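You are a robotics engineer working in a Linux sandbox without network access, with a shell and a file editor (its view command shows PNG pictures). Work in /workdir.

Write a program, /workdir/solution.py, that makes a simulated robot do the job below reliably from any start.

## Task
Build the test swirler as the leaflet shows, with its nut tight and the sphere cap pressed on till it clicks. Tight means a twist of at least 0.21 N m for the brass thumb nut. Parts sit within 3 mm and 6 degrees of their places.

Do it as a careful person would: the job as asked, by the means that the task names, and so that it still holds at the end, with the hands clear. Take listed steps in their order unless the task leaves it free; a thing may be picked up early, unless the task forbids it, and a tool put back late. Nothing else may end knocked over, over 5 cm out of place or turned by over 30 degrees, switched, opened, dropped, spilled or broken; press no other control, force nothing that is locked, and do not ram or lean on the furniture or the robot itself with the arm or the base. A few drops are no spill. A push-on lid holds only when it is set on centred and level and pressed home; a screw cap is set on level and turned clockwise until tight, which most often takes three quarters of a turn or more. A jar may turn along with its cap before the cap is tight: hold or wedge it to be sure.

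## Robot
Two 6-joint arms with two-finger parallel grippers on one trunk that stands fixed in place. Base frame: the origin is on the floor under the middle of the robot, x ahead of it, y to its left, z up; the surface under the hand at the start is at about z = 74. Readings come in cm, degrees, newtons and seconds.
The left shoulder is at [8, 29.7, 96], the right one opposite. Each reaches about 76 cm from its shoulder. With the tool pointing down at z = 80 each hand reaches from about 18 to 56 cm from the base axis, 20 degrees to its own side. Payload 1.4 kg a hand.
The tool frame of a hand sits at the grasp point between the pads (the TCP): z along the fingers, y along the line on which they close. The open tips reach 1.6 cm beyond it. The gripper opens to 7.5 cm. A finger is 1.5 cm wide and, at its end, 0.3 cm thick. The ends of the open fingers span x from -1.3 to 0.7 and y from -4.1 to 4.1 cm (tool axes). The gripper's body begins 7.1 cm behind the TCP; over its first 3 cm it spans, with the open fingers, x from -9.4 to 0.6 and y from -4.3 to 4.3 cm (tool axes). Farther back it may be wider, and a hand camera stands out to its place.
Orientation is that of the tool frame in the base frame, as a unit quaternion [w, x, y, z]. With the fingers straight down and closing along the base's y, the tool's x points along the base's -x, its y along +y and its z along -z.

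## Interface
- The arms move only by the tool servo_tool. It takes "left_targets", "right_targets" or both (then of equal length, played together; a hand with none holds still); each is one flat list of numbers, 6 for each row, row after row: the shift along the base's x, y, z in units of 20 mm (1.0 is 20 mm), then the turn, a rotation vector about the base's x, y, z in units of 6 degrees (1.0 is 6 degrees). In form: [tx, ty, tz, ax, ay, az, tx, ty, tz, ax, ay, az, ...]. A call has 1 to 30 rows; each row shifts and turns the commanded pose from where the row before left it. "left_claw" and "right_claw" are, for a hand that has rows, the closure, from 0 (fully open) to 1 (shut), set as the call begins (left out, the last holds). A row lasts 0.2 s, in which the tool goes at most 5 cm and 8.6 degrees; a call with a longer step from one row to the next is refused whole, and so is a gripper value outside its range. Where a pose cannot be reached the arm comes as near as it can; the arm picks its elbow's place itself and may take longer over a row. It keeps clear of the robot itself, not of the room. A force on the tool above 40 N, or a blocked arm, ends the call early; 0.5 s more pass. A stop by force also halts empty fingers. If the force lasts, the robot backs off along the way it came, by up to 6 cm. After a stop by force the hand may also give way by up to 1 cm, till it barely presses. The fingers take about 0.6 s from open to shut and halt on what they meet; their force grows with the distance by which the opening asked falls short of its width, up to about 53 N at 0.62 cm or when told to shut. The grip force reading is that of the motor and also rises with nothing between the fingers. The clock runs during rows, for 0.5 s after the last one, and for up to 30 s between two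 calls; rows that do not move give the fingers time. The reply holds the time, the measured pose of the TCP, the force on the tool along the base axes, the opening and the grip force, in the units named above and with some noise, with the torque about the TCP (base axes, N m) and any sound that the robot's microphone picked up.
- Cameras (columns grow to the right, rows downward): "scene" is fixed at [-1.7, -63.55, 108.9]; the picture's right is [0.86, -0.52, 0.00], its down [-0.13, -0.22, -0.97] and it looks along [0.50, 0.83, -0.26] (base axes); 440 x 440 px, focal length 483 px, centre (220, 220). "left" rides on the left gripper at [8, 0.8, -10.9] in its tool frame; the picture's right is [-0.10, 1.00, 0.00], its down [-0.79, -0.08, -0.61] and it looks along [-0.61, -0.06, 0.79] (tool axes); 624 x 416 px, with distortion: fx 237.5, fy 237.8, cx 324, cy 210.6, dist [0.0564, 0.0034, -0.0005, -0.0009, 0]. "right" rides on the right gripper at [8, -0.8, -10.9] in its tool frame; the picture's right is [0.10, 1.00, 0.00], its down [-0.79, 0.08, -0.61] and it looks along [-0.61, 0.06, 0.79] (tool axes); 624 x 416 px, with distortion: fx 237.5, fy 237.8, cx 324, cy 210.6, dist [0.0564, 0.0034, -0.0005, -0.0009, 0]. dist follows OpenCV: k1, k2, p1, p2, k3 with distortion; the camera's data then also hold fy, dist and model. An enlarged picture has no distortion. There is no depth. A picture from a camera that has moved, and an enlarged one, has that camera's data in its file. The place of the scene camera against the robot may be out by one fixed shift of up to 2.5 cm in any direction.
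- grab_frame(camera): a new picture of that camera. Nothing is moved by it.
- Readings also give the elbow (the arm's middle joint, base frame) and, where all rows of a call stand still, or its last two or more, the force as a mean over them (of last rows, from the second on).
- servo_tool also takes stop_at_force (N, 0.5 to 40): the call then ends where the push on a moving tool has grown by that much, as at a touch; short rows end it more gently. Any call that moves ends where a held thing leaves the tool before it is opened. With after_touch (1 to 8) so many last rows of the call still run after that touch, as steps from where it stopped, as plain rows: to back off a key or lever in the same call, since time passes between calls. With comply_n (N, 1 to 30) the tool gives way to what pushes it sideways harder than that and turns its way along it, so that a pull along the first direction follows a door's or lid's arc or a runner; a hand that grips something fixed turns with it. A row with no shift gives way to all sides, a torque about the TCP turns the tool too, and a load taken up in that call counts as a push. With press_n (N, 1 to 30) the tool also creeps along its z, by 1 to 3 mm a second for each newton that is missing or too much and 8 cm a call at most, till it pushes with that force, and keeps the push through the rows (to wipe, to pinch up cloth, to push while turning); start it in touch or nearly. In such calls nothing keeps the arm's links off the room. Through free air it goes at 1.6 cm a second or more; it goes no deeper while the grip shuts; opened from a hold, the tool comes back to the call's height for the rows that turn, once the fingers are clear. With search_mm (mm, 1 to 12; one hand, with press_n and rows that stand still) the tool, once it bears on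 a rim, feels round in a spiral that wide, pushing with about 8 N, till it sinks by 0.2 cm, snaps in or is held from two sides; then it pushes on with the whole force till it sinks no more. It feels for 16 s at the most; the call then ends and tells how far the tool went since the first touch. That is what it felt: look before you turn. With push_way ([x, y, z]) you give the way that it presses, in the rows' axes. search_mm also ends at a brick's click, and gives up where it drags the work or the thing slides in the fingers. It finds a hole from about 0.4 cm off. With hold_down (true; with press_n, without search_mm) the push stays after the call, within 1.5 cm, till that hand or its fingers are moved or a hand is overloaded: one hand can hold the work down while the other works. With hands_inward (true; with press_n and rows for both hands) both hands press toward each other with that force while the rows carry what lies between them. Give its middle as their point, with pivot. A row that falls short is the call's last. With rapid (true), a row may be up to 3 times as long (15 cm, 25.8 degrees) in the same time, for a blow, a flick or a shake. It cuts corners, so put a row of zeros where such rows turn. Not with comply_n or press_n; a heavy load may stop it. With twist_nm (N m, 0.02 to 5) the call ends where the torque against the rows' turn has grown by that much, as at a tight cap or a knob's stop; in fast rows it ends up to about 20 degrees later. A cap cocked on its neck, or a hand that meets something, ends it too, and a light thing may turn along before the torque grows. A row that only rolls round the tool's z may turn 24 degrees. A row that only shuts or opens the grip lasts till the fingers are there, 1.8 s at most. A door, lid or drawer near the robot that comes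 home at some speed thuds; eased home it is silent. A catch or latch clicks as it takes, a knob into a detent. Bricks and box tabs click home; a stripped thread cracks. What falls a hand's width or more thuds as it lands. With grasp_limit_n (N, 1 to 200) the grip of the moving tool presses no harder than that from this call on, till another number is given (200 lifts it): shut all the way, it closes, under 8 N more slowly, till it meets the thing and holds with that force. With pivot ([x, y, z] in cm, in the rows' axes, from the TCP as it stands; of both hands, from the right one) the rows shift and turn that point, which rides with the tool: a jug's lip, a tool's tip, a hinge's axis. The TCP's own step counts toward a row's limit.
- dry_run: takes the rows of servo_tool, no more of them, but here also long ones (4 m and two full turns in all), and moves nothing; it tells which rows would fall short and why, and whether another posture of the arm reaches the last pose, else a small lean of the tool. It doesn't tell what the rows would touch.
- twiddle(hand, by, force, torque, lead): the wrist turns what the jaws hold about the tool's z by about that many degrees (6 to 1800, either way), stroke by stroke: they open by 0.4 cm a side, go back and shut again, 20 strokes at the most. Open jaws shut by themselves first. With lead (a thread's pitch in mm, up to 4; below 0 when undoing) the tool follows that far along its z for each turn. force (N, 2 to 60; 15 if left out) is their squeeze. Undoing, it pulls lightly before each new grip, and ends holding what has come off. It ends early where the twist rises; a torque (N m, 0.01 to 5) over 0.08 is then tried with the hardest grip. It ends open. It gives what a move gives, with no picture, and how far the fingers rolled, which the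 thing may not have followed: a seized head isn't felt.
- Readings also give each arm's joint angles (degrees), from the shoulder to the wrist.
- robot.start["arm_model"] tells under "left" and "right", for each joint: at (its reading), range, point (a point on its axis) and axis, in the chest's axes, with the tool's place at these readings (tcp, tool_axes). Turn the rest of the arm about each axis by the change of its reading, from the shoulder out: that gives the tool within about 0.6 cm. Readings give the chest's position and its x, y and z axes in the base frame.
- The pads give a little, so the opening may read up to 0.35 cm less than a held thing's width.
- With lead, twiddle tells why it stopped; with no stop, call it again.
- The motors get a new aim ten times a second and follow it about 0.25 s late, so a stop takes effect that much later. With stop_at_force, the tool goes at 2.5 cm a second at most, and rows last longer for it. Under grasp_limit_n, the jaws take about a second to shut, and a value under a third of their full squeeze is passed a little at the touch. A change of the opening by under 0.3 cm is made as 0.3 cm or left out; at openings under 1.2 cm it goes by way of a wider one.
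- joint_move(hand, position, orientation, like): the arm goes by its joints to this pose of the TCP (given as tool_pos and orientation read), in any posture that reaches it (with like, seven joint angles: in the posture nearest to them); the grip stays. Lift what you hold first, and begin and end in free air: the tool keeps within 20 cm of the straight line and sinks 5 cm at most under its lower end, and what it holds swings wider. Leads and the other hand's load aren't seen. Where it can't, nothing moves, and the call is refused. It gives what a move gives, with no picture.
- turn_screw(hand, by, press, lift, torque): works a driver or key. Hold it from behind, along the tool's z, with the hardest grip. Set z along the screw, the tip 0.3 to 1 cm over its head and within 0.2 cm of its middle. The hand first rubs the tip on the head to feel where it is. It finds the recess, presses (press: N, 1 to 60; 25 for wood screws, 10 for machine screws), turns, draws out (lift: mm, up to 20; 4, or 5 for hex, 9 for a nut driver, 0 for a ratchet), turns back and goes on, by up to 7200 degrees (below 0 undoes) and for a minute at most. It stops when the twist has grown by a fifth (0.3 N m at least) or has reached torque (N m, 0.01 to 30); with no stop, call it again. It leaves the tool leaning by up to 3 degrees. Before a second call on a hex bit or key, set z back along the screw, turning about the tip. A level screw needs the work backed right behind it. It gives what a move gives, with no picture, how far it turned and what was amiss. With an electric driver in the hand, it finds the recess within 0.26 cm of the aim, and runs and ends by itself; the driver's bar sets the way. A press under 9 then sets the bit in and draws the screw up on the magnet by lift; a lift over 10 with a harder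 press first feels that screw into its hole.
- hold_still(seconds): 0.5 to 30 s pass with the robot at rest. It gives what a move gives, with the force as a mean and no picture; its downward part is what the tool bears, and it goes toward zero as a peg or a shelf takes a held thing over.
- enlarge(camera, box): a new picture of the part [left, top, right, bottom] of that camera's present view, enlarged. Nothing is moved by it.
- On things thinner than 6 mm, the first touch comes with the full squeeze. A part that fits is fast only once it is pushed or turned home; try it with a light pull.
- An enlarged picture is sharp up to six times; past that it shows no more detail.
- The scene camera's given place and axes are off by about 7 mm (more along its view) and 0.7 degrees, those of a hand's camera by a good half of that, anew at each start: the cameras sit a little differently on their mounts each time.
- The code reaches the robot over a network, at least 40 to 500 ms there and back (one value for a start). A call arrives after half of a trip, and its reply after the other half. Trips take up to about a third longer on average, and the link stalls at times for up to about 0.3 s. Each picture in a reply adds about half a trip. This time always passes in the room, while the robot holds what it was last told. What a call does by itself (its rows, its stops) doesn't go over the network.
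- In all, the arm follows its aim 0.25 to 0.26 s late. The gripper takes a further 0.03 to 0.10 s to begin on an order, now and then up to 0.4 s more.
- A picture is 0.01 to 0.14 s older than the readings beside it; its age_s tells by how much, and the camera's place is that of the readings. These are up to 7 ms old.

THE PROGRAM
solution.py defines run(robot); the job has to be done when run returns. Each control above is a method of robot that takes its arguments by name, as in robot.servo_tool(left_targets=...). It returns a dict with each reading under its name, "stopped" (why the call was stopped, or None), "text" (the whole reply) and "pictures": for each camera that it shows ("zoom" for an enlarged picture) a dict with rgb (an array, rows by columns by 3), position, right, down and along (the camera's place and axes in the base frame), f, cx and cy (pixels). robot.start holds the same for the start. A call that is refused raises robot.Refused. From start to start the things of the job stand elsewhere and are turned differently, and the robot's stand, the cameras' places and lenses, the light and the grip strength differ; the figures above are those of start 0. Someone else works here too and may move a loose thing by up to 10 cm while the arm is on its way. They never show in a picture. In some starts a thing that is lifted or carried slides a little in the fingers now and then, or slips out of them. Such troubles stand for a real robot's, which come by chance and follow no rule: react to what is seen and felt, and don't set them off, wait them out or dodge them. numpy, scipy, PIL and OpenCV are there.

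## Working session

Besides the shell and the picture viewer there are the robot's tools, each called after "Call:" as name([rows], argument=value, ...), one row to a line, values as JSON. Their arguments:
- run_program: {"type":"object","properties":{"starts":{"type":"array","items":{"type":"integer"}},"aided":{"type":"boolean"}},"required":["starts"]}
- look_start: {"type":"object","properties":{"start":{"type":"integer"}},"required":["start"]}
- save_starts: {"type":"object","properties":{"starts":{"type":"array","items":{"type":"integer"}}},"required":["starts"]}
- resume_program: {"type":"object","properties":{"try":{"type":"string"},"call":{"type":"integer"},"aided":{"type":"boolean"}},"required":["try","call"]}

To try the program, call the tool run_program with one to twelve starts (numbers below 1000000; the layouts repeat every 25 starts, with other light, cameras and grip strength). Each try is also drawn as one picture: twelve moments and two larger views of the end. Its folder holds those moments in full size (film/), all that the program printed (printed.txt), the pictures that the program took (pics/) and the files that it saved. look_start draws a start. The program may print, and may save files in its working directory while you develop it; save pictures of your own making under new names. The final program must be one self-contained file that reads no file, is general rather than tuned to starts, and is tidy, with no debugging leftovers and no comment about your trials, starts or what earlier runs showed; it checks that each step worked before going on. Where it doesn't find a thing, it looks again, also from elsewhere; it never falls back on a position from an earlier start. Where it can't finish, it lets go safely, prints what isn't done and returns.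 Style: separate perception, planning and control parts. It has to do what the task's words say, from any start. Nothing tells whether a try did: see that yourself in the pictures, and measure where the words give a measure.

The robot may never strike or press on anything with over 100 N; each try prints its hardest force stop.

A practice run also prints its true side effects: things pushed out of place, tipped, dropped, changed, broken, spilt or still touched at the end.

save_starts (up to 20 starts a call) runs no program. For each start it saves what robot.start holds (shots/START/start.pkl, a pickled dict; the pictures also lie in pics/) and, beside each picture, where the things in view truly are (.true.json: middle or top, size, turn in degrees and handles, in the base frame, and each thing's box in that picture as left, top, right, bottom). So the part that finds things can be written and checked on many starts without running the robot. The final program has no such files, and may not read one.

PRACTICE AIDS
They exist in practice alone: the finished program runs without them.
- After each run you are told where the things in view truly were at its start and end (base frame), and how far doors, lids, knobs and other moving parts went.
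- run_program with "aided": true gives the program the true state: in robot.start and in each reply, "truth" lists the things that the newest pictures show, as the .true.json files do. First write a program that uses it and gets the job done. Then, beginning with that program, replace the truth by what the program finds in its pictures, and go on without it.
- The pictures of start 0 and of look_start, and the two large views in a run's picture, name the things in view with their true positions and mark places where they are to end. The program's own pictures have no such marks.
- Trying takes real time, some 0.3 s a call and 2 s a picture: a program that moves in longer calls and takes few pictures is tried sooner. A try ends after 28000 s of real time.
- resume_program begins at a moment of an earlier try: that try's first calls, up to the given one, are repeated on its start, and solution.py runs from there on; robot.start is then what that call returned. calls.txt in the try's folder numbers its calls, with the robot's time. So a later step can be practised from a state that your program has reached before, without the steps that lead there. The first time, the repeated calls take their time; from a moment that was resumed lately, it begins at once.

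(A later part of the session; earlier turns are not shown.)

```bash
cd /workdir; cat src/k_plan.py
```

```text
# =============================================================================
# Planning: clearance, routes, and how to take a part from one place to another
# =============================================================================

def straight(A, B, stride=2.0):
    """Poses along the straight line from A to B, without A."""
    step = difference(A, B)
    count = int(np.ceil(max(norm(step[:3]) / stride, norm(step[3:]) / 7, 1e-6)))
    return [moved(A, step * k / count) for k in range(1, count + 1)]


def points_of(things, frame):
    """Points on the surfaces of some things, in the given frame."""
    return np.vstack([np.zeros((0, 3))] + [apply(inv(frame) @ thing.pose, thing.kind.points) for thing in things])


class World:
    """The kit's things and their surroundings, as obstacles."""

    FAR = 3.0

    def __init__(self):
        self.things = [Thing(kind) for kind in (PLATE, RACK, HUB, SHROUD, PLUG, COLLAR, NUT, CAP)]
        self.plate, self.rack = self.things[:2]
        for slot in RACK_SLOTS:
            self.things.append(Thing(VANE))
            self.things[-1].put(self.rack.pose @ slot @ SUNK, self.rack)
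        self.surroundings = Surroundings()
        self.leeway = 0.0  # how much of the safe margin to the surroundings is given up

    def all(self, kind):
        return [thing for thing in self.things if thing.kind is kind]

    def missing(self):
        return [thing for thing in self.things if thing.missing]

    def carried_by(self, host):
        """All that goes where the host goes."""
        direct = [thing for thing in self.things if thing.host is host]
        return direct + [other for thing in direct for other in self.carried_by(thing)]

    def vacant(self, host, kind):
        """The seats of the plate or the slots of the rack that are free for this kind, in the host's frame."""
        places = kind.seats if host is self.plate else [slot @ SUNK for slot in RACK_SLOTS if kind is VANE]
        filled = [apply(thing.local, kind.middle) for thing in self.all(kind) if thing.host is host]
        return [place for place in places
                if all(norm(apply(place, kind.middle) - middle) > 1.2 for middle in filled)]

    def homes(self, thing):
        """The hosts and poses in which a missing thing may sit; the cap sits only where it has clicked."""
        homes = [(thing.last_host, thing.trail[0])] if isinstance(thing.last_host, Thing) else []
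        return homes + [(host, host.pose @ place) for host in (self.plate, self.rack)
                        for place in self.vacant(host, thing.kind) if thing.kind is not CAP]

    def lodge(self, thing, place):
        """Enters a thing that has been found, in a host if it sits in one."""
        home = [(T, host) for host, T in self.homes(thing) if thing.kind.apart(T, place) < 0.5]
        thing.put(*(home[0] if home else [thing.kind.settled(place)]))

    @contextmanager
    def supposing(self, thing, place):
        """Lets a thing be somewhere else for a while."""
        before = thing.host, thing.local
        thing.put(place)
        try:
            yield
        finally:
            thing.host, thing.local = before

    def room_on_table(self, spots, without):
        """From each spot to the nearest outline of a thing or of the free table."""
        outlines = np.vstack([apply(thing.pose, thing.kind.points)[:, :2] for thing in self.things
                              if thing.host is None and thing not in without])
        return np.minimum(cKDTree(outlines).query(spots)[0], self.surroundings.room_on_table(spots))

    def unclaimed(self, spot):
        """Whether nothing that is known stands at a spot on the table."""
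        return (self.surroundings.may_hold(spot)
                and all(thing.kind.shape.distance(apply(inv(thing.pose), spot + 0.5 * UP)) > 0
                        and norm((thing.middle - spot)[:2]) > 0.7 * thing.kind.radius
                        for thing in self.things if thing.host is None))

    def distance(self, points, without=()):
        """From each point to the nearest thing, up to FAR."""
        flat = points.reshape(-1, 3)
        low, high = flat.min(0), flat.max(0)
        nearest = np.minimum(self.surroundings.distance(flat) + self.leeway, self.FAR)
        for thing in self.things:
            if thing in without:
                continue
            middle, reach = thing.middle, thing.kind.reach + self.FAR
            if norm(np.clip(middle, low, high) - middle) < reach:
                near = np.flatnonzero(((flat - middle) ** 2).sum(1) < reach ** 2)
                found = thing.kind.shape.distance(apply(inv(thing.pose), flat[near]))
                nearest[near] = np.minimum(nearest[near], found)
        return nearest.reshape(points.shape[:-1])

    def clearance(self, tools, points, margins=0.0, without=()):
        """For each tool pose: the room between its points and the things, and the table."""
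        tools = np.asarray(tools)
        spread = points @ tools[:, :3, :3].transpose(0, 2, 1) + tools[:, None, :3, 3]
        return ((self.distance(spread, without) - margins).min(1),
                (spread[..., 2] - TABLE - margins).min(1))


Transfer = namedtuple('Transfer', 'cost hand thing grip opening key')


class Target:
    """Places for a part, in a host's frame or else on the table; travel is the guided way into them."""

    def __init__(self, kind, host, places, spinning=True):
        self.host, self.spinning, self.travel = host, spinning, kind.travel if host else 0
        self.places = np.reshape([place @ S for place in places for S in kind.symmetries[:None if spinning else 1]],
                                 (-1, 4, 4))
        self.costs = {}  # of placing, as far as they are worked out, by hand and grip

    @property
    def poses(self):
        return self.host.pose @ self.places if self.host else self.places


def grip_on(arm, thing):
    return Grip(inv(thing.local), arm.gap, 0)


class Planner:
    JOINT_ROOM = 3.0
    ROOM = 1.5  # kept round the hand on its way
    APPROACH = 3.5  # the hand comes straight down from this high
    HOVER = 1.5  # a part is lined up this high over the mouth of its seat
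    OPENING, TIGHT_OPENING, LETTING_GO = 1.4, 0.8, 0.8  # the gap beyond a part's width
    HAND_COSTS = {'left': 0.0, 'right': 0.5}
    HAND_HULL = hull_of(hand_points(0.5))
    AT_HOME = box((-13, 30), (-9, 9), (-40, 3))  # the space that a waiting arm takes, in its tool's frame

    def __init__(self, world, calibration):
        self.world, self.calibration = world, calibration
        self.random = np.random.default_rng(0)
        self.setbacks = Counter()  # of the transfers that have gone wrong, by their keys

    def joint_room(self, hand, tools):
        return self.calibration.chains[hand].margin(self.calibration.joints(hand, tools))

    def home(self, hand):
        """Where an arm waits; the right one, which does less of the work, swings well aside."""
        swing = turn(z=-30 if hand == 'right' else 0)
        return shift(*self.calibration.chains[hand].base) @ swing @ shift(19, 0, 98) @ POINTING_DOWN

    def room_to_other_arm(self, hand, tools, points):
        back = inv(self.home(other_hand(hand))) @ np.asarray(tools)
        return self.AT_HOME.distance(points @ back[:, :3, :3].transpose(0, 2, 1) + back[:, None, :3, 3]).min(1)

    def room(self, hand, tools, points, margins, without=()):
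        """For each tool pose: how far its points are from all else, the other arm at home included."""
        return np.min([self.room_to_other_arm(hand, tools, points),
                       *self.world.clearance(tools, points, margins, without)], 0)

    def viewpoints(self, hand, target, points, margins, without=()):
        """Free poses, drawn by chance, from which the hand's camera sees a point; the nearest first."""
        eyes = self.random.uniform((18, -36, 98), (56, 36, 113), (2500, 3))
        eyes = eyes[np.argsort(norm(eyes - target, axis=1))[:700]]
        ahead = heading(target[:2] - self.calibration.chains[hand].base)
        tools = np.array([aimed(eye, target, ahead + self.random.uniform(-100, 100)) for eye in eyes])
        tools = tools[self.joint_room(hand, tools) > 8]
        tools = tools[(tools[:, 2] @ np.c_[points, np.ones(len(points))].T).min(1) > AIRSPACE[2] + 2]
        if len(tools) == 0:
            return tools
        return tools[self.room(hand, tools, points[::2], margins[::2], without) > 1]

    def varied(self, hand, tools, count):
        """Some of the poses, with joint angles as unlike as can be; a middling one first."""
        q = self.calibration.joints(hand, tools) / [1, 1, 1, 1, 1, 3]
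        chosen = [np.argmin(norm(q - q.mean(0), axis=1))]
        while len(chosen) < count:
            chosen.append(np.argmax(norm(q[:, None] - q[chosen], axis=2).min(1)))
        return tools[chosen[:1] + sorted(chosen[1:], key=lambda i: q[i, 5])]

    def spread(self, hand, tools, spot, count):
        """Some of the poses, from which a spot is seen from sides as unlike as can be; the first one first."""
        sights, chosen = unit((tools @ self.calibration.mount(hand))[:, :3, 3] - spot), [0]
        while len(chosen) < count:
            chosen.append(np.argmax(norm(sights[:, None] - sights[chosen], axis=2).min(1)))
        return tools[chosen]

    def stroke(self, hand, tool, gap, without):
        """The longest free clockwise turn of an upright tool: its first and last angle from the given pose."""
        angles = np.arange(360, -361, -4)
        tools = np.array([tool @ turn(z=-angle) for angle in angles])
        free = ((self.joint_room(hand, tools) > self.JOINT_ROOM)
                & (self.joint_room(hand, raised(tools, self.APPROACH)) > 0)
                & (self.room(hand, tools, hand_points(gap), HAND_MARGINS, without) > 0.1))
        runs = label(free)[0]
        if not runs.any():
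            return None
        longest = angles[runs == np.bincount(runs[free]).argmax()]
        return longest[0], longest[-1]

    def posture_costs(self, hand, tools, rise):
        """How awkward each tool pose is; infinite if it, or the way up from it, is out of reach."""
        room = np.minimum(self.joint_room(hand, tools), self.joint_room(hand, raised(tools, rise)))
        roll = np.nan_to_num(self.calibration.joints(hand, tools)[..., 5])
        slant = np.degrees(np.arccos(np.clip(-tools[..., 2, 2], -1, 1)))
        cost = (slant / 50 + (np.maximum(slant - 45, 0) / 25) ** 2 + 3 * abs(tools[..., 2, 1])
                + np.maximum(15 - room, 0) / 12 + abs(roll) / 300)
        return np.where((room > self.JOINT_ROOM) & (lowest_point(tools, self.HAND_HULL) > TABLE - 0.4), cost, np.inf)

    def way_out(self, thing):
        """How far a part is lifted straight up when it is taken; off the rod, if it is on it."""
        plate = self.world.plate
        on_rod = thing is not plate and norm((thing.middle - plate.middle)[:2]) < thing.kind.radius / 2
        return max(self.APPROACH, on_rod * (TABLE + ROD_TOP + self.HOVER - lowest_point(thing.pose, thing.kind.points)))

    def best_pose(self, hand, tools, rise, gap, without, least=0.08):
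        """The cost and index of the best of some tool poses, to be left straight upward."""
        costs, best = self.posture_costs(hand, tools, rise), (np.inf, None)
        heights = np.linspace(0, rise, 2 + int(rise / 3))
        for i in np.argsort(costs):
            if costs[i] >= best[0]:
                break
            way = [raised(tools[i], h) for h in heights]
            things, table = self.world.clearance(way, hand_points(gap), HAND_MARGINS, without)
            if (min(things.min(), table.min()) > least
                    and self.room_to_other_arm(hand, way, PALM_POINTS).min() > self.ROOM):
                best = min(best, (costs[i] + 1.5 * max(0, 1 - things.min()) ** 2, i), key=lambda b: b[0])
        return best

    def placing(self, hand, thing, grip, target, least=0.08):
        """The cost of the best place in the target for a part held so, and that place."""
        cost, i = self.best_pose(hand, target.poses @ grip.pose, target.travel + self.HOVER,
                                 grip.width + self.LETTING_GO, [thing] + self.world.carried_by(thing), least)
        return cost, None if i is None else target.places[i]

    def placing_cost(self, hand, thing, grip, target):
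        name = hand, grip.pose.tobytes()
        if name not in target.costs:
            target.costs[name] = self.placing(hand, thing, grip, target)[0]
        return target.costs[name]

    def options(self, things, target):
        """Each hand, thing and grip that might serve: the least that it can cost, first, and its fixed part."""
        kind, bounds = things[0].kind, {}
        for thing, hand in itertools.product(things, HANDS):
            grips, spins = kind.grips_at(thing.pose), kind.symmetries
            if not target.spinning:
                grips, spins = [grip._replace(pose=S @ grip.pose) for grip in grips for S in spins], spins[:1]
            tools = thing.pose @ spins @ np.reshape([grip.pose for grip in grips], (-1, 1, 4, 4))
            for grip, taking in zip(grips, self.posture_costs(hand, tools, self.way_out(thing)).min(1)):
                if taking < np.inf:
                    name, key = (hand, grip.pose.tobytes()), (hand, thing, grip.width, round(lean(grip.pose)))
                    if name not in bounds:
                        bounds[name] = self.posture_costs(
                            hand, target.poses @ grip.pose, target.travel + self.HOVER).min(initial=np.inf)
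                    fixed = grip.cost + self.HAND_COSTS[hand] + self.setbacks[key]
                    yield fixed + taking + bounds[name], fixed, grip, spins, key

    def transfer(self, things, target, below=np.inf):
        """The best way to take one of the things into the target in one grip; None if none costs below this."""
        best = None
        for least, fixed, grip, spins, key in sorted(self.options(things, target), key=lambda option: option[0]):
            hand, thing = key[:2]
            if least >= below:
                break
            for opening in (self.OPENING, self.TIGHT_OPENING):
                cost = fixed + self.placing_cost(hand, thing, grip, target) + 2 * (self.OPENING - opening)
                if cost < below:
                    taking, i = self.best_pose(hand, thing.pose @ spins @ grip.pose, self.way_out(thing),
                                               grip.width + opening, [thing])
                    if cost + taking < below:
                        below = cost + taking
                        best = Transfer(below, hand, thing, grip._replace(pose=spins[i] @ grip.pose), opening, key)
        return best

    def prospects(self, thing, places, target):
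        """For a part that lies alike at each of some places: the least that a transfer into the target costs."""
        costs = np.full(len(places), np.inf)
        for hand, grip in itertools.product(HANDS, thing.kind.grips_at(places[0])):
            fixed = grip.cost + self.HAND_COSTS[hand] + self.placing_cost(hand, thing, grip, target)
            if fixed < np.inf:
                tools = np.array(places)[:, None] @ thing.kind.symmetries @ grip.pose
                costs = np.minimum(costs, fixed + self.posture_costs(hand, tools, self.APPROACH).min(1))
        return costs

    def peering(self, hand, hover, gap, thing, host):
        """Free poses near hover from which the camera sees the host past the thing in the hand; the best first."""
        offsets = np.array([(0, 0, 0), (0, 0, -1.5)] + [
            turn(z=angle)[:3, :3] @ (away, 0, drop)
            for away in (4, 7, 10, 13, 17) for angle in range(0, 360, 30) for drop in (0, -4, -8)])
        marks = points_of([host] + self.world.carried_by(host), np.eye(4))
        marks = marks[norm((marks - hover[:3, 3])[:, :2], axis=1) < 10][::17]
        covers = Group([(hand_shape(gap), np.eye(4)), (thing.kind.shape, thing.local)])
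        points = np.vstack([hand_points(gap), apply(thing.local, thing.kind.points)])
        camera, given = self.calibration.mount(hand), []

        def merit(offset):
            local = apply(inv(shift(*offset) @ hover), marks)
            ahead = apply(inv(camera), local)
            seen = (abs(ahead[:, :2]) < ahead[:, 2:] * [1.1, 0.8]).all(1) & ~covers.hides(camera[:3, 3], local)
            return min(seen.mean(), 0.45) - norm(offset) / 150

        reached = self.joint_room(hand, np.array([shift(*offset) @ hover for offset in offsets])) > 1
        for offset in sorted(offsets[reached], key=merit, reverse=True):
            tool = shift(*offset) @ hover
            if (all(norm(offset - other) > 5 for other in given)
                    and (not offset[:2].any() or self.room(hand, [tool], points, 0, [thing])[0] > self.ROOM)):
                note('  peering', merit(offset), offset)
                given.append(offset)
                yield tool

    def sweep(self, hand, A, B):
        """Poses on the way from A to B with all joints turning evenly, without A."""
        chain = self.calibration.chains[hand]
        q0, q1 = chain.joints(A), chain.joints(B)
        fine = [chain.forward(q) for q in np.linspace(q0, q1, 5)]
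        steps = np.array([difference(a, b) for a, b in zip(fine, fine[1:])])
        count = int(np.ceil(4 * max(norm(steps[:, :3], axis=1).max() / 2.5,
                                    norm(steps[:, 3:], axis=1).max() / 7, 1e-6)))
        return [chain.forward(q) for q in np.linspace(q0, q1, count + 1)[1:-1]] + [B]

    def lifted(self, hand, T, height):
        """T brought to a height, or as near it as the arm gets by drawing in toward its base."""
        inward = np.r_[unit(self.calibration.chains[hand].base - T[:2, 3]), 0]
        shares, backs = np.meshgrid((1, 0.75, 0.5, 0.25, 0), range(16), indexing='ij')
        options = np.tile(T, (shares.size, 1, 1))
        options[:, :3, 3] += np.outer(backs, inward) + np.outer(shares, UP) * (height - T[2, 3])
        reached = np.flatnonzero(self.joint_room(hand, options) > 1)
        return options[reached[0]] if len(reached) else T

    def ways(self, hand, start, goal):
        """The corners of ways to try: arches, and detours by a place where the tool changes its height."""
        chain, lifted = self.calibration.chains[hand], partial(self.lifted, hand)
        low, high = start[2, 3], goal[2, 3]
        heights = [(max(low, high) + rise,) * 2 for rise in (0, 2, 4, 7, 10, 13, 16)]
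        ways = [[start, lifted(start, first), lifted(goal, last), goal] for first, last in heights]
        heights += [(low + a, high + b) for a, b in itertools.product((0, 2.5, 5), repeat=2)]
        for first, last in heights:
            leave, arrive = lifted(start, first), lifted(goal, last)
            for _ in range(16):
                share = min(self.random.uniform(0, 1.6), 1)
                via = chain.forward((1 - share) * chain.joints(start) + share * chain.joints(goal))
                via = moved(via, self.random.normal(size=6) * [7, 7, 0, 3, 3, 12])
                ways.append([start, leave, lifted(via, first), lifted(via, last), arrive, goal])
        return [np.array(way) for way in ways if self.joint_room(hand, np.array(way[1:-1])).min() > -15]

    def way_cost(self, corners, loaded):
        """A way's length; with a load, also how far that would fall, the more so near the table's borders."""
        steps = norm([difference(A, B) / [1, 1, 1, 8, 8, 8] for A, B in zip(corners, corners[1:])], axis=1)
        middles = (corners[1:, :3, 3] + corners[:-1, :3, 3]) / 2
        exposure = 1 + 3 * np.exp(-self.world.surroundings.room_on_table(middles) / 8)
        return steps @ (1 + loaded * exposure * ((middles[:, 2] - TABLE) / 7) ** 2)

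    def route(self, hand, start, goal, gap, load):
        """Rows for a free way between two poses, slow where it is tight; None if there is none."""
        bodies = [(hand_points(gap), HAND_MARGINS)] + [(points_of(load, start), 0.0)] * bool(load)

        def room(tools):
            return np.stack([self.room(hand, tools, *body, load) for body in bodies]
                            + [self.joint_room(hand, np.array(tools)) + 0.5], 1)

        def lack(tools, found):
            """By how much the room falls short; near the ends, no more is asked than there is at them."""
            away = np.stack([norm(tools[:, :3, 3] - T[:3, 3], axis=1) for T in (start, goal)], 1)[..., None]
            wanted = np.minimum((ends - 0.15 + 0.1 * np.maximum(away - 7, 0)).min(1), self.ROOM)
            return (wanted - found).max() if (found > np.minimum(ends.min(0) - 0.15, 0.3)).all() else np.inf

        ends, best, least = room([start, goal]), None, 1.0
        for corners in sorted(self.ways(hand, start, goal), key=partial(self.way_cost, loaded=bool(load))):
            if lack(corners[1:-1], room(corners[1:-1])) >= least:
                continue
            tools = [T for A, B in zip(corners, corners[1:]) if norm(difference(A, B)) > 1e-3
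                     for T in self.sweep(hand, A, B)] or [goal]
            if lack(np.array(tools[::3]), room(tools[::3])) >= least:
                continue
            fine = np.array([T for A, B in zip([start] + tools, tools) for T in (between(A, B, 0.5), B)])
            found = room(fine)
            if lack(fine, found) < least:
                tight = minimum_filter1d(found.min(1), 5) < 0.9 * self.ROOM
                best, least = list(fine[tight | (np.arange(len(fine)) % 2 == 1)]), lack(fine, found)
                if least <= 0:
                    break
        note('  route', least, len(best or ()))
        return best


def aimed(eye, target, facing):
    """A tool pose whose camera, at eye, sees the target clear of the fingers."""
    z = unit(np.subtract(target, eye))
    y = unit(np.cross(z, turn(z=facing)[:3, :3] @ [-1, 0, 0]))
    return pose(np.stack([np.cross(y, z), y, z], 1), eye) @ turn(y=16) @ shift(-8, 0, 10.9)
```

```bash
cd /workdir; cat src/l_strategy.py src/m_control.py
```

```text
# =============================================================================
# Planning: which move comes next
# =============================================================================

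Move = namedtuple('Move', 'transfer target')


def on_table(spots, kind, lies, every=30):
    """The poses of a part that lies so at some spots, in all headings."""
    return [shift(*spot, TABLE) @ turn(z=angle) @ lie for spot in spots
            for lie in lies for angle in ([0] if kind.round(lie) else range(0, 360, every))]


class Strategy:
    EASY = 2.2  # a transfer that costs more is worth a move that prepares it
    GAIN = 0.7  # by how much such a move has to make it cheaper
    SPOTS = np.array(list(itertools.product(np.arange(26.0, 60), np.arange(-26.0, 42))))
    PLAIN_GRIP = VANE.grips[1][0]  # upright, by the faces

    def __init__(self, world, planner):
        self.world, self.planner, self.plate = world, planner, world.plate

    def loose(self, kind):
        return [thing for thing in self.world.all(kind) if thing.host is not self.plate]

    def strays(self):
        return [vane for vane in self.world.all(VANE) if vane.host is None]

    def vacant(self, host, thing):
        """The places of a host that are vacant for a thing, without those that another, fallen vane is near."""
        strays = [vane for vane in self.strays() if vane is not thing]
        return [place for place in self.world.vacant(host, thing.kind) if all(
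            norm((host.pose @ place)[:2, 3] - vane.middle[:2]) > self.nearness(vane, vane) for vane in strays)]

    def places_in(self, host, thing):
        return Target(thing.kind, host, self.vacant(host, thing))

    @staticmethod
    def nearness(thing, other):
        """Within this distance, another part may keep the fingers from a part."""
        return thing.kind.reach + other.kind.radius + 1.5

    def move(self, things, *targets, below=np.inf):
        """The cheapest move of one of the things into one of the targets."""
        best = None
        for target in targets:
            transfer = self.planner.transfer(things, target, below)
            if transfer:
                best, below = Move(transfer, target), transfer.cost
        return best

    def next_move(self, kind):
        """The move that puts a part of this kind on the plate, or that prepares for it."""
        if kind is not VANE:
            thing = self.loose(kind)[0]
            return (self.settle_plate() or self.deliver(thing, self.plate)
                    or self.tip_up(thing) or self.uncover(thing))
        for vane in self.strays():
            move = self.deliver(vane, self.plate, self.world.rack) or self.uncover(vane)
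            if move:
                return move
        vanes = [vane for vane in self.loose(VANE) if vane.host]
        return vanes and (self.settle_plate() or self.prepared(
            self.move(vanes, self.places_in(self.plate, vanes[0])), partial(self.help_vanes, vanes)))

    def prepared(self, direct, prepare):
        """The direct move, unless it is hard and another one can make it easier."""
        cost = direct.transfer.cost if direct else np.inf
        return (cost > self.EASY and prepare(cost - self.GAIN)) or direct

    def deliver(self, thing, *hosts):
        targets = [self.places_in(host, thing) for host in hosts]
        return self.prepared(self.move([thing], *targets), partial(self.relay, thing, targets))

    def relay(self, thing, targets, to_beat):
        """Takes a part to a spot on the table from which a target is easier to reach."""
        kind, spots, options = thing.kind, self.free_spots(thing)[:60], []
        for lie in kind.rests:
            places = on_table(spots, kind, [lie])
            bounds = np.min([self.planner.prospects(thing, places, target) for target in targets], 0)
            options += [(bound, place) for bound, place in zip(bounds, places) if bound < to_beat]
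        best, least = None, to_beat + 2.5
        for bound, place in sorted(options, key=lambda option: option[0])[:250]:
            there = self.move([thing], Target(kind, None, [place]), below=least - bound)
            if there:
                with self.world.supposing(thing, place):
                    onward = self.move([thing], *targets, below=min(to_beat, least - there.transfer.cost))
                if onward:
                    best, least = there, there.transfer.cost + onward.transfer.cost
        return best

    def tip_up(self, thing):
        """Sets a part that has fallen over down at a handy spot, as nearly upright as one grip allows."""
        kind, spots = thing.kind, self.free_spots(thing)[:24:2]
        for angle in range(0, 181, 12):
            move = self.move([thing], Target(kind, None, on_table(spots, kind, [kind.laid(turn(y=angle))])))
            if move:
                return move
        return None

    def uncover(self, thing):
        """Takes away a neighbour of a part that the fingers can't get at."""
        neighbours = [other for other in self.world.things if other is not thing and other.kind in ORDER
                      and norm((other.middle - thing.middle)[:2]) < self.nearness(thing, other)]
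        for other in sorted(neighbours, key=lambda other: norm(other.middle - thing.middle)):
            if other.host is None:
                move = self.set_aside(other, thing.middle[:2])
            else:
                hosts = [self.world.rack] + [self.plate] * (other.host is not self.plate)
                move = thing.kind is other.kind and self.move([other], *[self.places_in(host, other) for host in hosts])
            if move:
                return move
        return None

    def free_spots(self, thing, reserved=None):
        """Places on the table with room for a thing and the hand round it, the handiest first."""
        grid = self.SPOTS
        room = self.world.room_on_table(grid, [thing]) - thing.kind.radius
        if reserved is not None:
            room = np.minimum(room, norm(grid - reserved, axis=1) - PLATE.radius - thing.kind.radius)
        reach = np.max([norm(grid - chain.base, axis=1) for chain in self.planner.calibration.chains.values()], 0)
        cost = np.maximum(reach - 42, 0) / 5 + np.maximum(5 - room, 0)
        spots = np.zeros((0, 2))
        for i in np.argsort(cost):
            if room[i] > 0.8 and (norm(grid[i] - spots, axis=1) > 4).all():
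                spots = np.vstack([spots, grid[i]])
        return spots

    def set_aside(self, thing, reserved):
        """Takes a part out of the way, well clear of a spot."""
        for spot in self.free_spots(thing, reserved)[:10]:
            move = self.move([thing], Target(thing.kind, None, on_table([spot], thing.kind, thing.kind.rests[:1])))
            if move:
                return move
        return None

    def put_away(self, arm, thing):
        """Where a part that is in the hand can be left; None if there is no such place."""
        kind, spots = thing.kind, self.free_spots(thing)[:30]
        targets = [self.places_in(self.world.rack, thing)] + [
            Target(kind, None, on_table([spot], kind, lies)) for lies in (kind.rests, kind.lies) for spot in spots]
        for target in targets:
            if self.planner.placing(arm.hand, thing, grip_on(arm, thing), target)[1] is not None:
                return target
        return None

    def work_costs(self, spots):
        """How bad spots are for the plate, by the left arm's reach and its room to turn above them."""
        reach = norm(spots - self.planner.calibration.chains['left'].base, axis=-1)
        overhead = self.world.surroundings.distance(np.c_[spots, np.full(len(spots), TABLE + 24)])
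        return np.maximum(reach - 42, 0) + np.maximum(32 - reach, 0) + np.maximum(15 - overhead, 0)

    def settle_plate(self):
        """A move toward having the plate at a good spot for the work; None if it is at one."""
        plate, here = self.plate, self.plate.pose[:2, 3]
        if self.work_costs(here[None])[0] < 2.5:
            return None
        small = [thing for thing in self.world.things if thing.host is None and thing.kind in ORDER]
        spots = self.SPOTS[self.work_costs(self.SPOTS) < 1.5]
        spots = spots[self.world.room_on_table(spots, [plate] + small) > PLATE.radius + 1.2]
        gaps = np.array([norm(spots - thing.middle[:2], axis=1) - thing.kind.radius - PLATE.radius
                         for thing in small] + [np.full(len(spots), 9.0)])
        room = np.minimum(self.world.room_on_table(spots, [plate] + small) - PLATE.radius,
                          np.where(gaps > 1, gaps, 9).min(0))
        costs = (self.work_costs(spots) + 4 * (gaps <= 1).sum(0) + np.maximum(3 - room, 0)
                 + norm(spots - here, axis=1) / 20)
        for i in np.argsort(costs)[:30:3]:
            target = Target(PLATE, None, [shift(*spots[i], TABLE)])
            blockers = [thing for thing, gap in zip(small, gaps[:, i]) if gap <= 1]
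            move = self.set_aside(blockers[0], spots[i]) if blockers else self.move([plate], target)
            if move:
                return move
        return None

    def plain_cost(self, vane):
        return self.planner.best_pose('left', vane.pose @ VANE.symmetries @ self.PLAIN_GRIP.pose, Planner.APPROACH,
                                      self.PLAIN_GRIP.width + Planner.OPENING, [vane])[0]

    def help_vanes(self, vanes, to_beat):
        """Turns the plate if a vane is handy, else takes a vane to a handier slot of the rack."""
        handiest = min(vanes, key=self.plain_cost)
        if self.plain_cost(handiest) < 1.2:
            return self.turn_plate(vanes, handiest, to_beat)
        rack, options = self.world.rack, []
        for slot in self.vacant(rack, handiest):
            with self.world.supposing(handiest, rack.pose @ slot):
                options.append((self.plain_cost(handiest), slot))
        handy = [slot for cost, slot in options if cost < min(1.2, min(c for c, _ in options) + 0.2)]
        return self.move(vanes, Target(VANE, rack, handy))

    def turn_plate(self, vanes, vane, to_beat):
        """Turns the plate so that most of its vacant slots are easy to reach."""
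        plate, vacant, options = self.plate, self.world.vacant(self.plate, VANE), []
        if any(norm(stray.middle - plate.middle) < PLATE.reach + VANE.reach for stray in self.strays()):
            return None
        for angle in range(-180, 180, 20):
            place = plate.pose @ turn(z=angle)
            with self.world.supposing(plate, place):
                costs = [self.planner.placing('left', vane, self.PLAIN_GRIP, Target(VANE, plate, [seat]))[0]
                         for seat in vacant]
            if min(costs) + self.plain_cost(vane) < min(to_beat, self.EASY):
                options.append((np.minimum(costs, 3).sum() + abs(angle) / 400, place))
        for _, place in sorted(options, key=lambda option: option[0]):
            with self.world.supposing(plate, place):
                helps = self.move(vanes, self.places_in(plate, vane), below=to_beat)
            move = helps and self.move([plate], Target(PLATE, None, [place], spinning=False))
            if move:
                return move
        return None


# =============================================================================
# Control: one arm, moved in true poses
# =============================================================================

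class Trouble(Exception):
    """A step didn't work."""


def mislaid(thing, what):
    """The trouble of a thing that isn't where it was believed to be; it counts as missing from now on."""
    thing.lose()
    return Trouble(what % thing.kind.name)


def pose_read(readings, hand):
    w, x, y, z = readings[hand + '_orientation']
    return pose(Rotation.from_quat([x, y, z, w]).as_matrix(), readings[hand + '_tool_pos'])


def camera_read(data):
    u, _, v = np.linalg.svd(np.stack([data['right'], data['down'], data['along']], 1))
    return pose(u @ v, data['position'])


class Arm:
    ROW_UNITS = np.array([2, 2, 2, 6, 6, 6])

    def __init__(self, robot, hand, calibration):
        self.robot, self.hand, self.calibration = robot, hand, calibration
        self.reply = robot.start
        self.read = self.aim = pose_read(self.reply, hand)
        self.heard = ''
        self.lift = 0.0  # N, upward: what the command is set to exert
        self.touching = False  # whether the tool may be held off its aim by what it touches
        self.grasp = 0.0  # the gap at which the fingers have shut on something

    @property
    def pose(self):
        """The tool's true pose."""
        return self.calibration.tool(self.hand, self.read)

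    @property
    def meant(self):
        """Where the tool would be if it touched nothing."""
        return self.calibration.tool(self.hand, self.aim) if self.touching else self.pose

    @property
    def gap(self):
        return self.reply[self.hand + '_finger_gap']

    @property
    def squeezing(self):
        return self.reply[self.hand + '_finger_force'] > 15

    @property
    def twist(self):
        """N m against a clockwise turn about the vertical."""
        return self.reply[self.hand + '_ft_torque'][2]

    def joint_room(self, tools):
        return self.calibration.chains[self.hand].margin(self.calibration.joints(self.hand, np.array(tools)))

    def call(self, name, **arguments):
        try:
            self.reply = getattr(self.robot, name)(**arguments)
        except self.robot.Refused as refusal:
            raise Trouble('the robot refused a call: %s' % refusal)
        self.heard += self.reply.get('heard', '')
        self.read = self.aim = pose_read(self.reply, self.hand)
        return self.reply

    def follow(self, tools, rest=2, gap=None, lift=None, touching=False, **options):
        """Runs through the poses, a row each, and tells whether it got to the end."""
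        chain = self.calibration.chains[self.hand]
        only_friction = norm(difference(self.aim, self.read)[:3]) < 0.3
        if tools and (self.joint_room(tools) < -15).any():
            raise Trouble('a pose is out of reach of the %s arm' % self.hand)
        reads = [between(self.aim, self.read, 0 if self.touching else 0.6 if only_friction else 1)]
        reads += [self.calibration.reading(self.hand, T) for T in tools]
        lifts = np.linspace(self.lift, self.lift if lift is None else lift, len(reads))
        commands = [chain.straining(T, force * UP) for T, force in zip(reads, lifts)]
        rows = [difference(A, B) / self.ROW_UNITS for A, B in zip(commands, commands[1:])]
        rows += [np.zeros(6)] * rest
        if gap is not None:
            options[self.hand + '_claw'] = float(np.clip(1 - gap / FULL_GAP, 0, 1))
        for first in range(0, len(rows), 30):
            options[self.hand + '_targets'] = np.ravel(rows[first:first + 30]).tolist()
            stopped = self.call('servo_tool', **options)['stopped'] or ''
            if self.grasp and (self.gap < self.grasp / 2 or 'left the tool' in stopped):
                self.grasp, self.lift, self.touching = 0.0, 0.0, False
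                raise Trouble('a part has slipped out of the %s hand' % self.hand)
            if stopped:
                note('STOP', stopped[:60])
                self.lift, self.touching = 0.0, False
                return False
            if 'out of reach' in self.reply['text']:
                note('STOP short', difference(self.read, commands[-1]))
                self.lift, self.touching = 0.0, False
                if norm(difference(self.read, commands[-1]) / [1, 1, 1, 3, 3, 3]) > 1.5:
                    raise Trouble('the %s arm has fallen short' % self.hand)
                return True
        self.aim, self.lift, self.touching = reads[-1], lifts[-1], touching
        return True

    def glide(self, goal, stride=1.0, **options):
        return self.follow(straight(self.meant, goal, stride), **options)

    def strain(self, lift):
        """Stays in place and takes up an upward force; a negative one presses down."""
        return self.follow([self.meant] * (2 + int(abs(lift - self.lift) / 3)), lift=lift, touching=self.touching)

    def settle(self, goal, tolerance=0.06):
        """Works off the sideways lag that the joints' friction leaves."""
        for _ in range(4):
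            miss = difference(self.pose, goal)
            if norm(miss * [1, 1, 0, 0.1, 0.1, 0.1]) < tolerance:
                return
            self.glide(raised(goal, -miss[2]), 0.5)

    def open(self, gap):
        self.grasp = 0.0
        self.follow([], rest=3, gap=gap, touching=self.touching)

    def shut(self):
        self.follow([], rest=6, gap=0, touching=self.touching)
        self.grasp = self.gap

    def picture(self, points=None):
        """A picture from this hand's camera: whole, or enlarged round some points."""
        if points is None:
            data = self.robot.grab_frame(camera=self.hand)['pictures'][self.hand]
        else:
            whole = Picture(self.robot.start['pictures'][self.hand],
                            self.calibration.camera(self.hand, self.read))
            data = self.robot.enlarge(camera=self.hand, box=whole.frame_round(points))['pictures']['zoom']
        return Picture(data, self.calibration.camera(self.hand, self.read))
```

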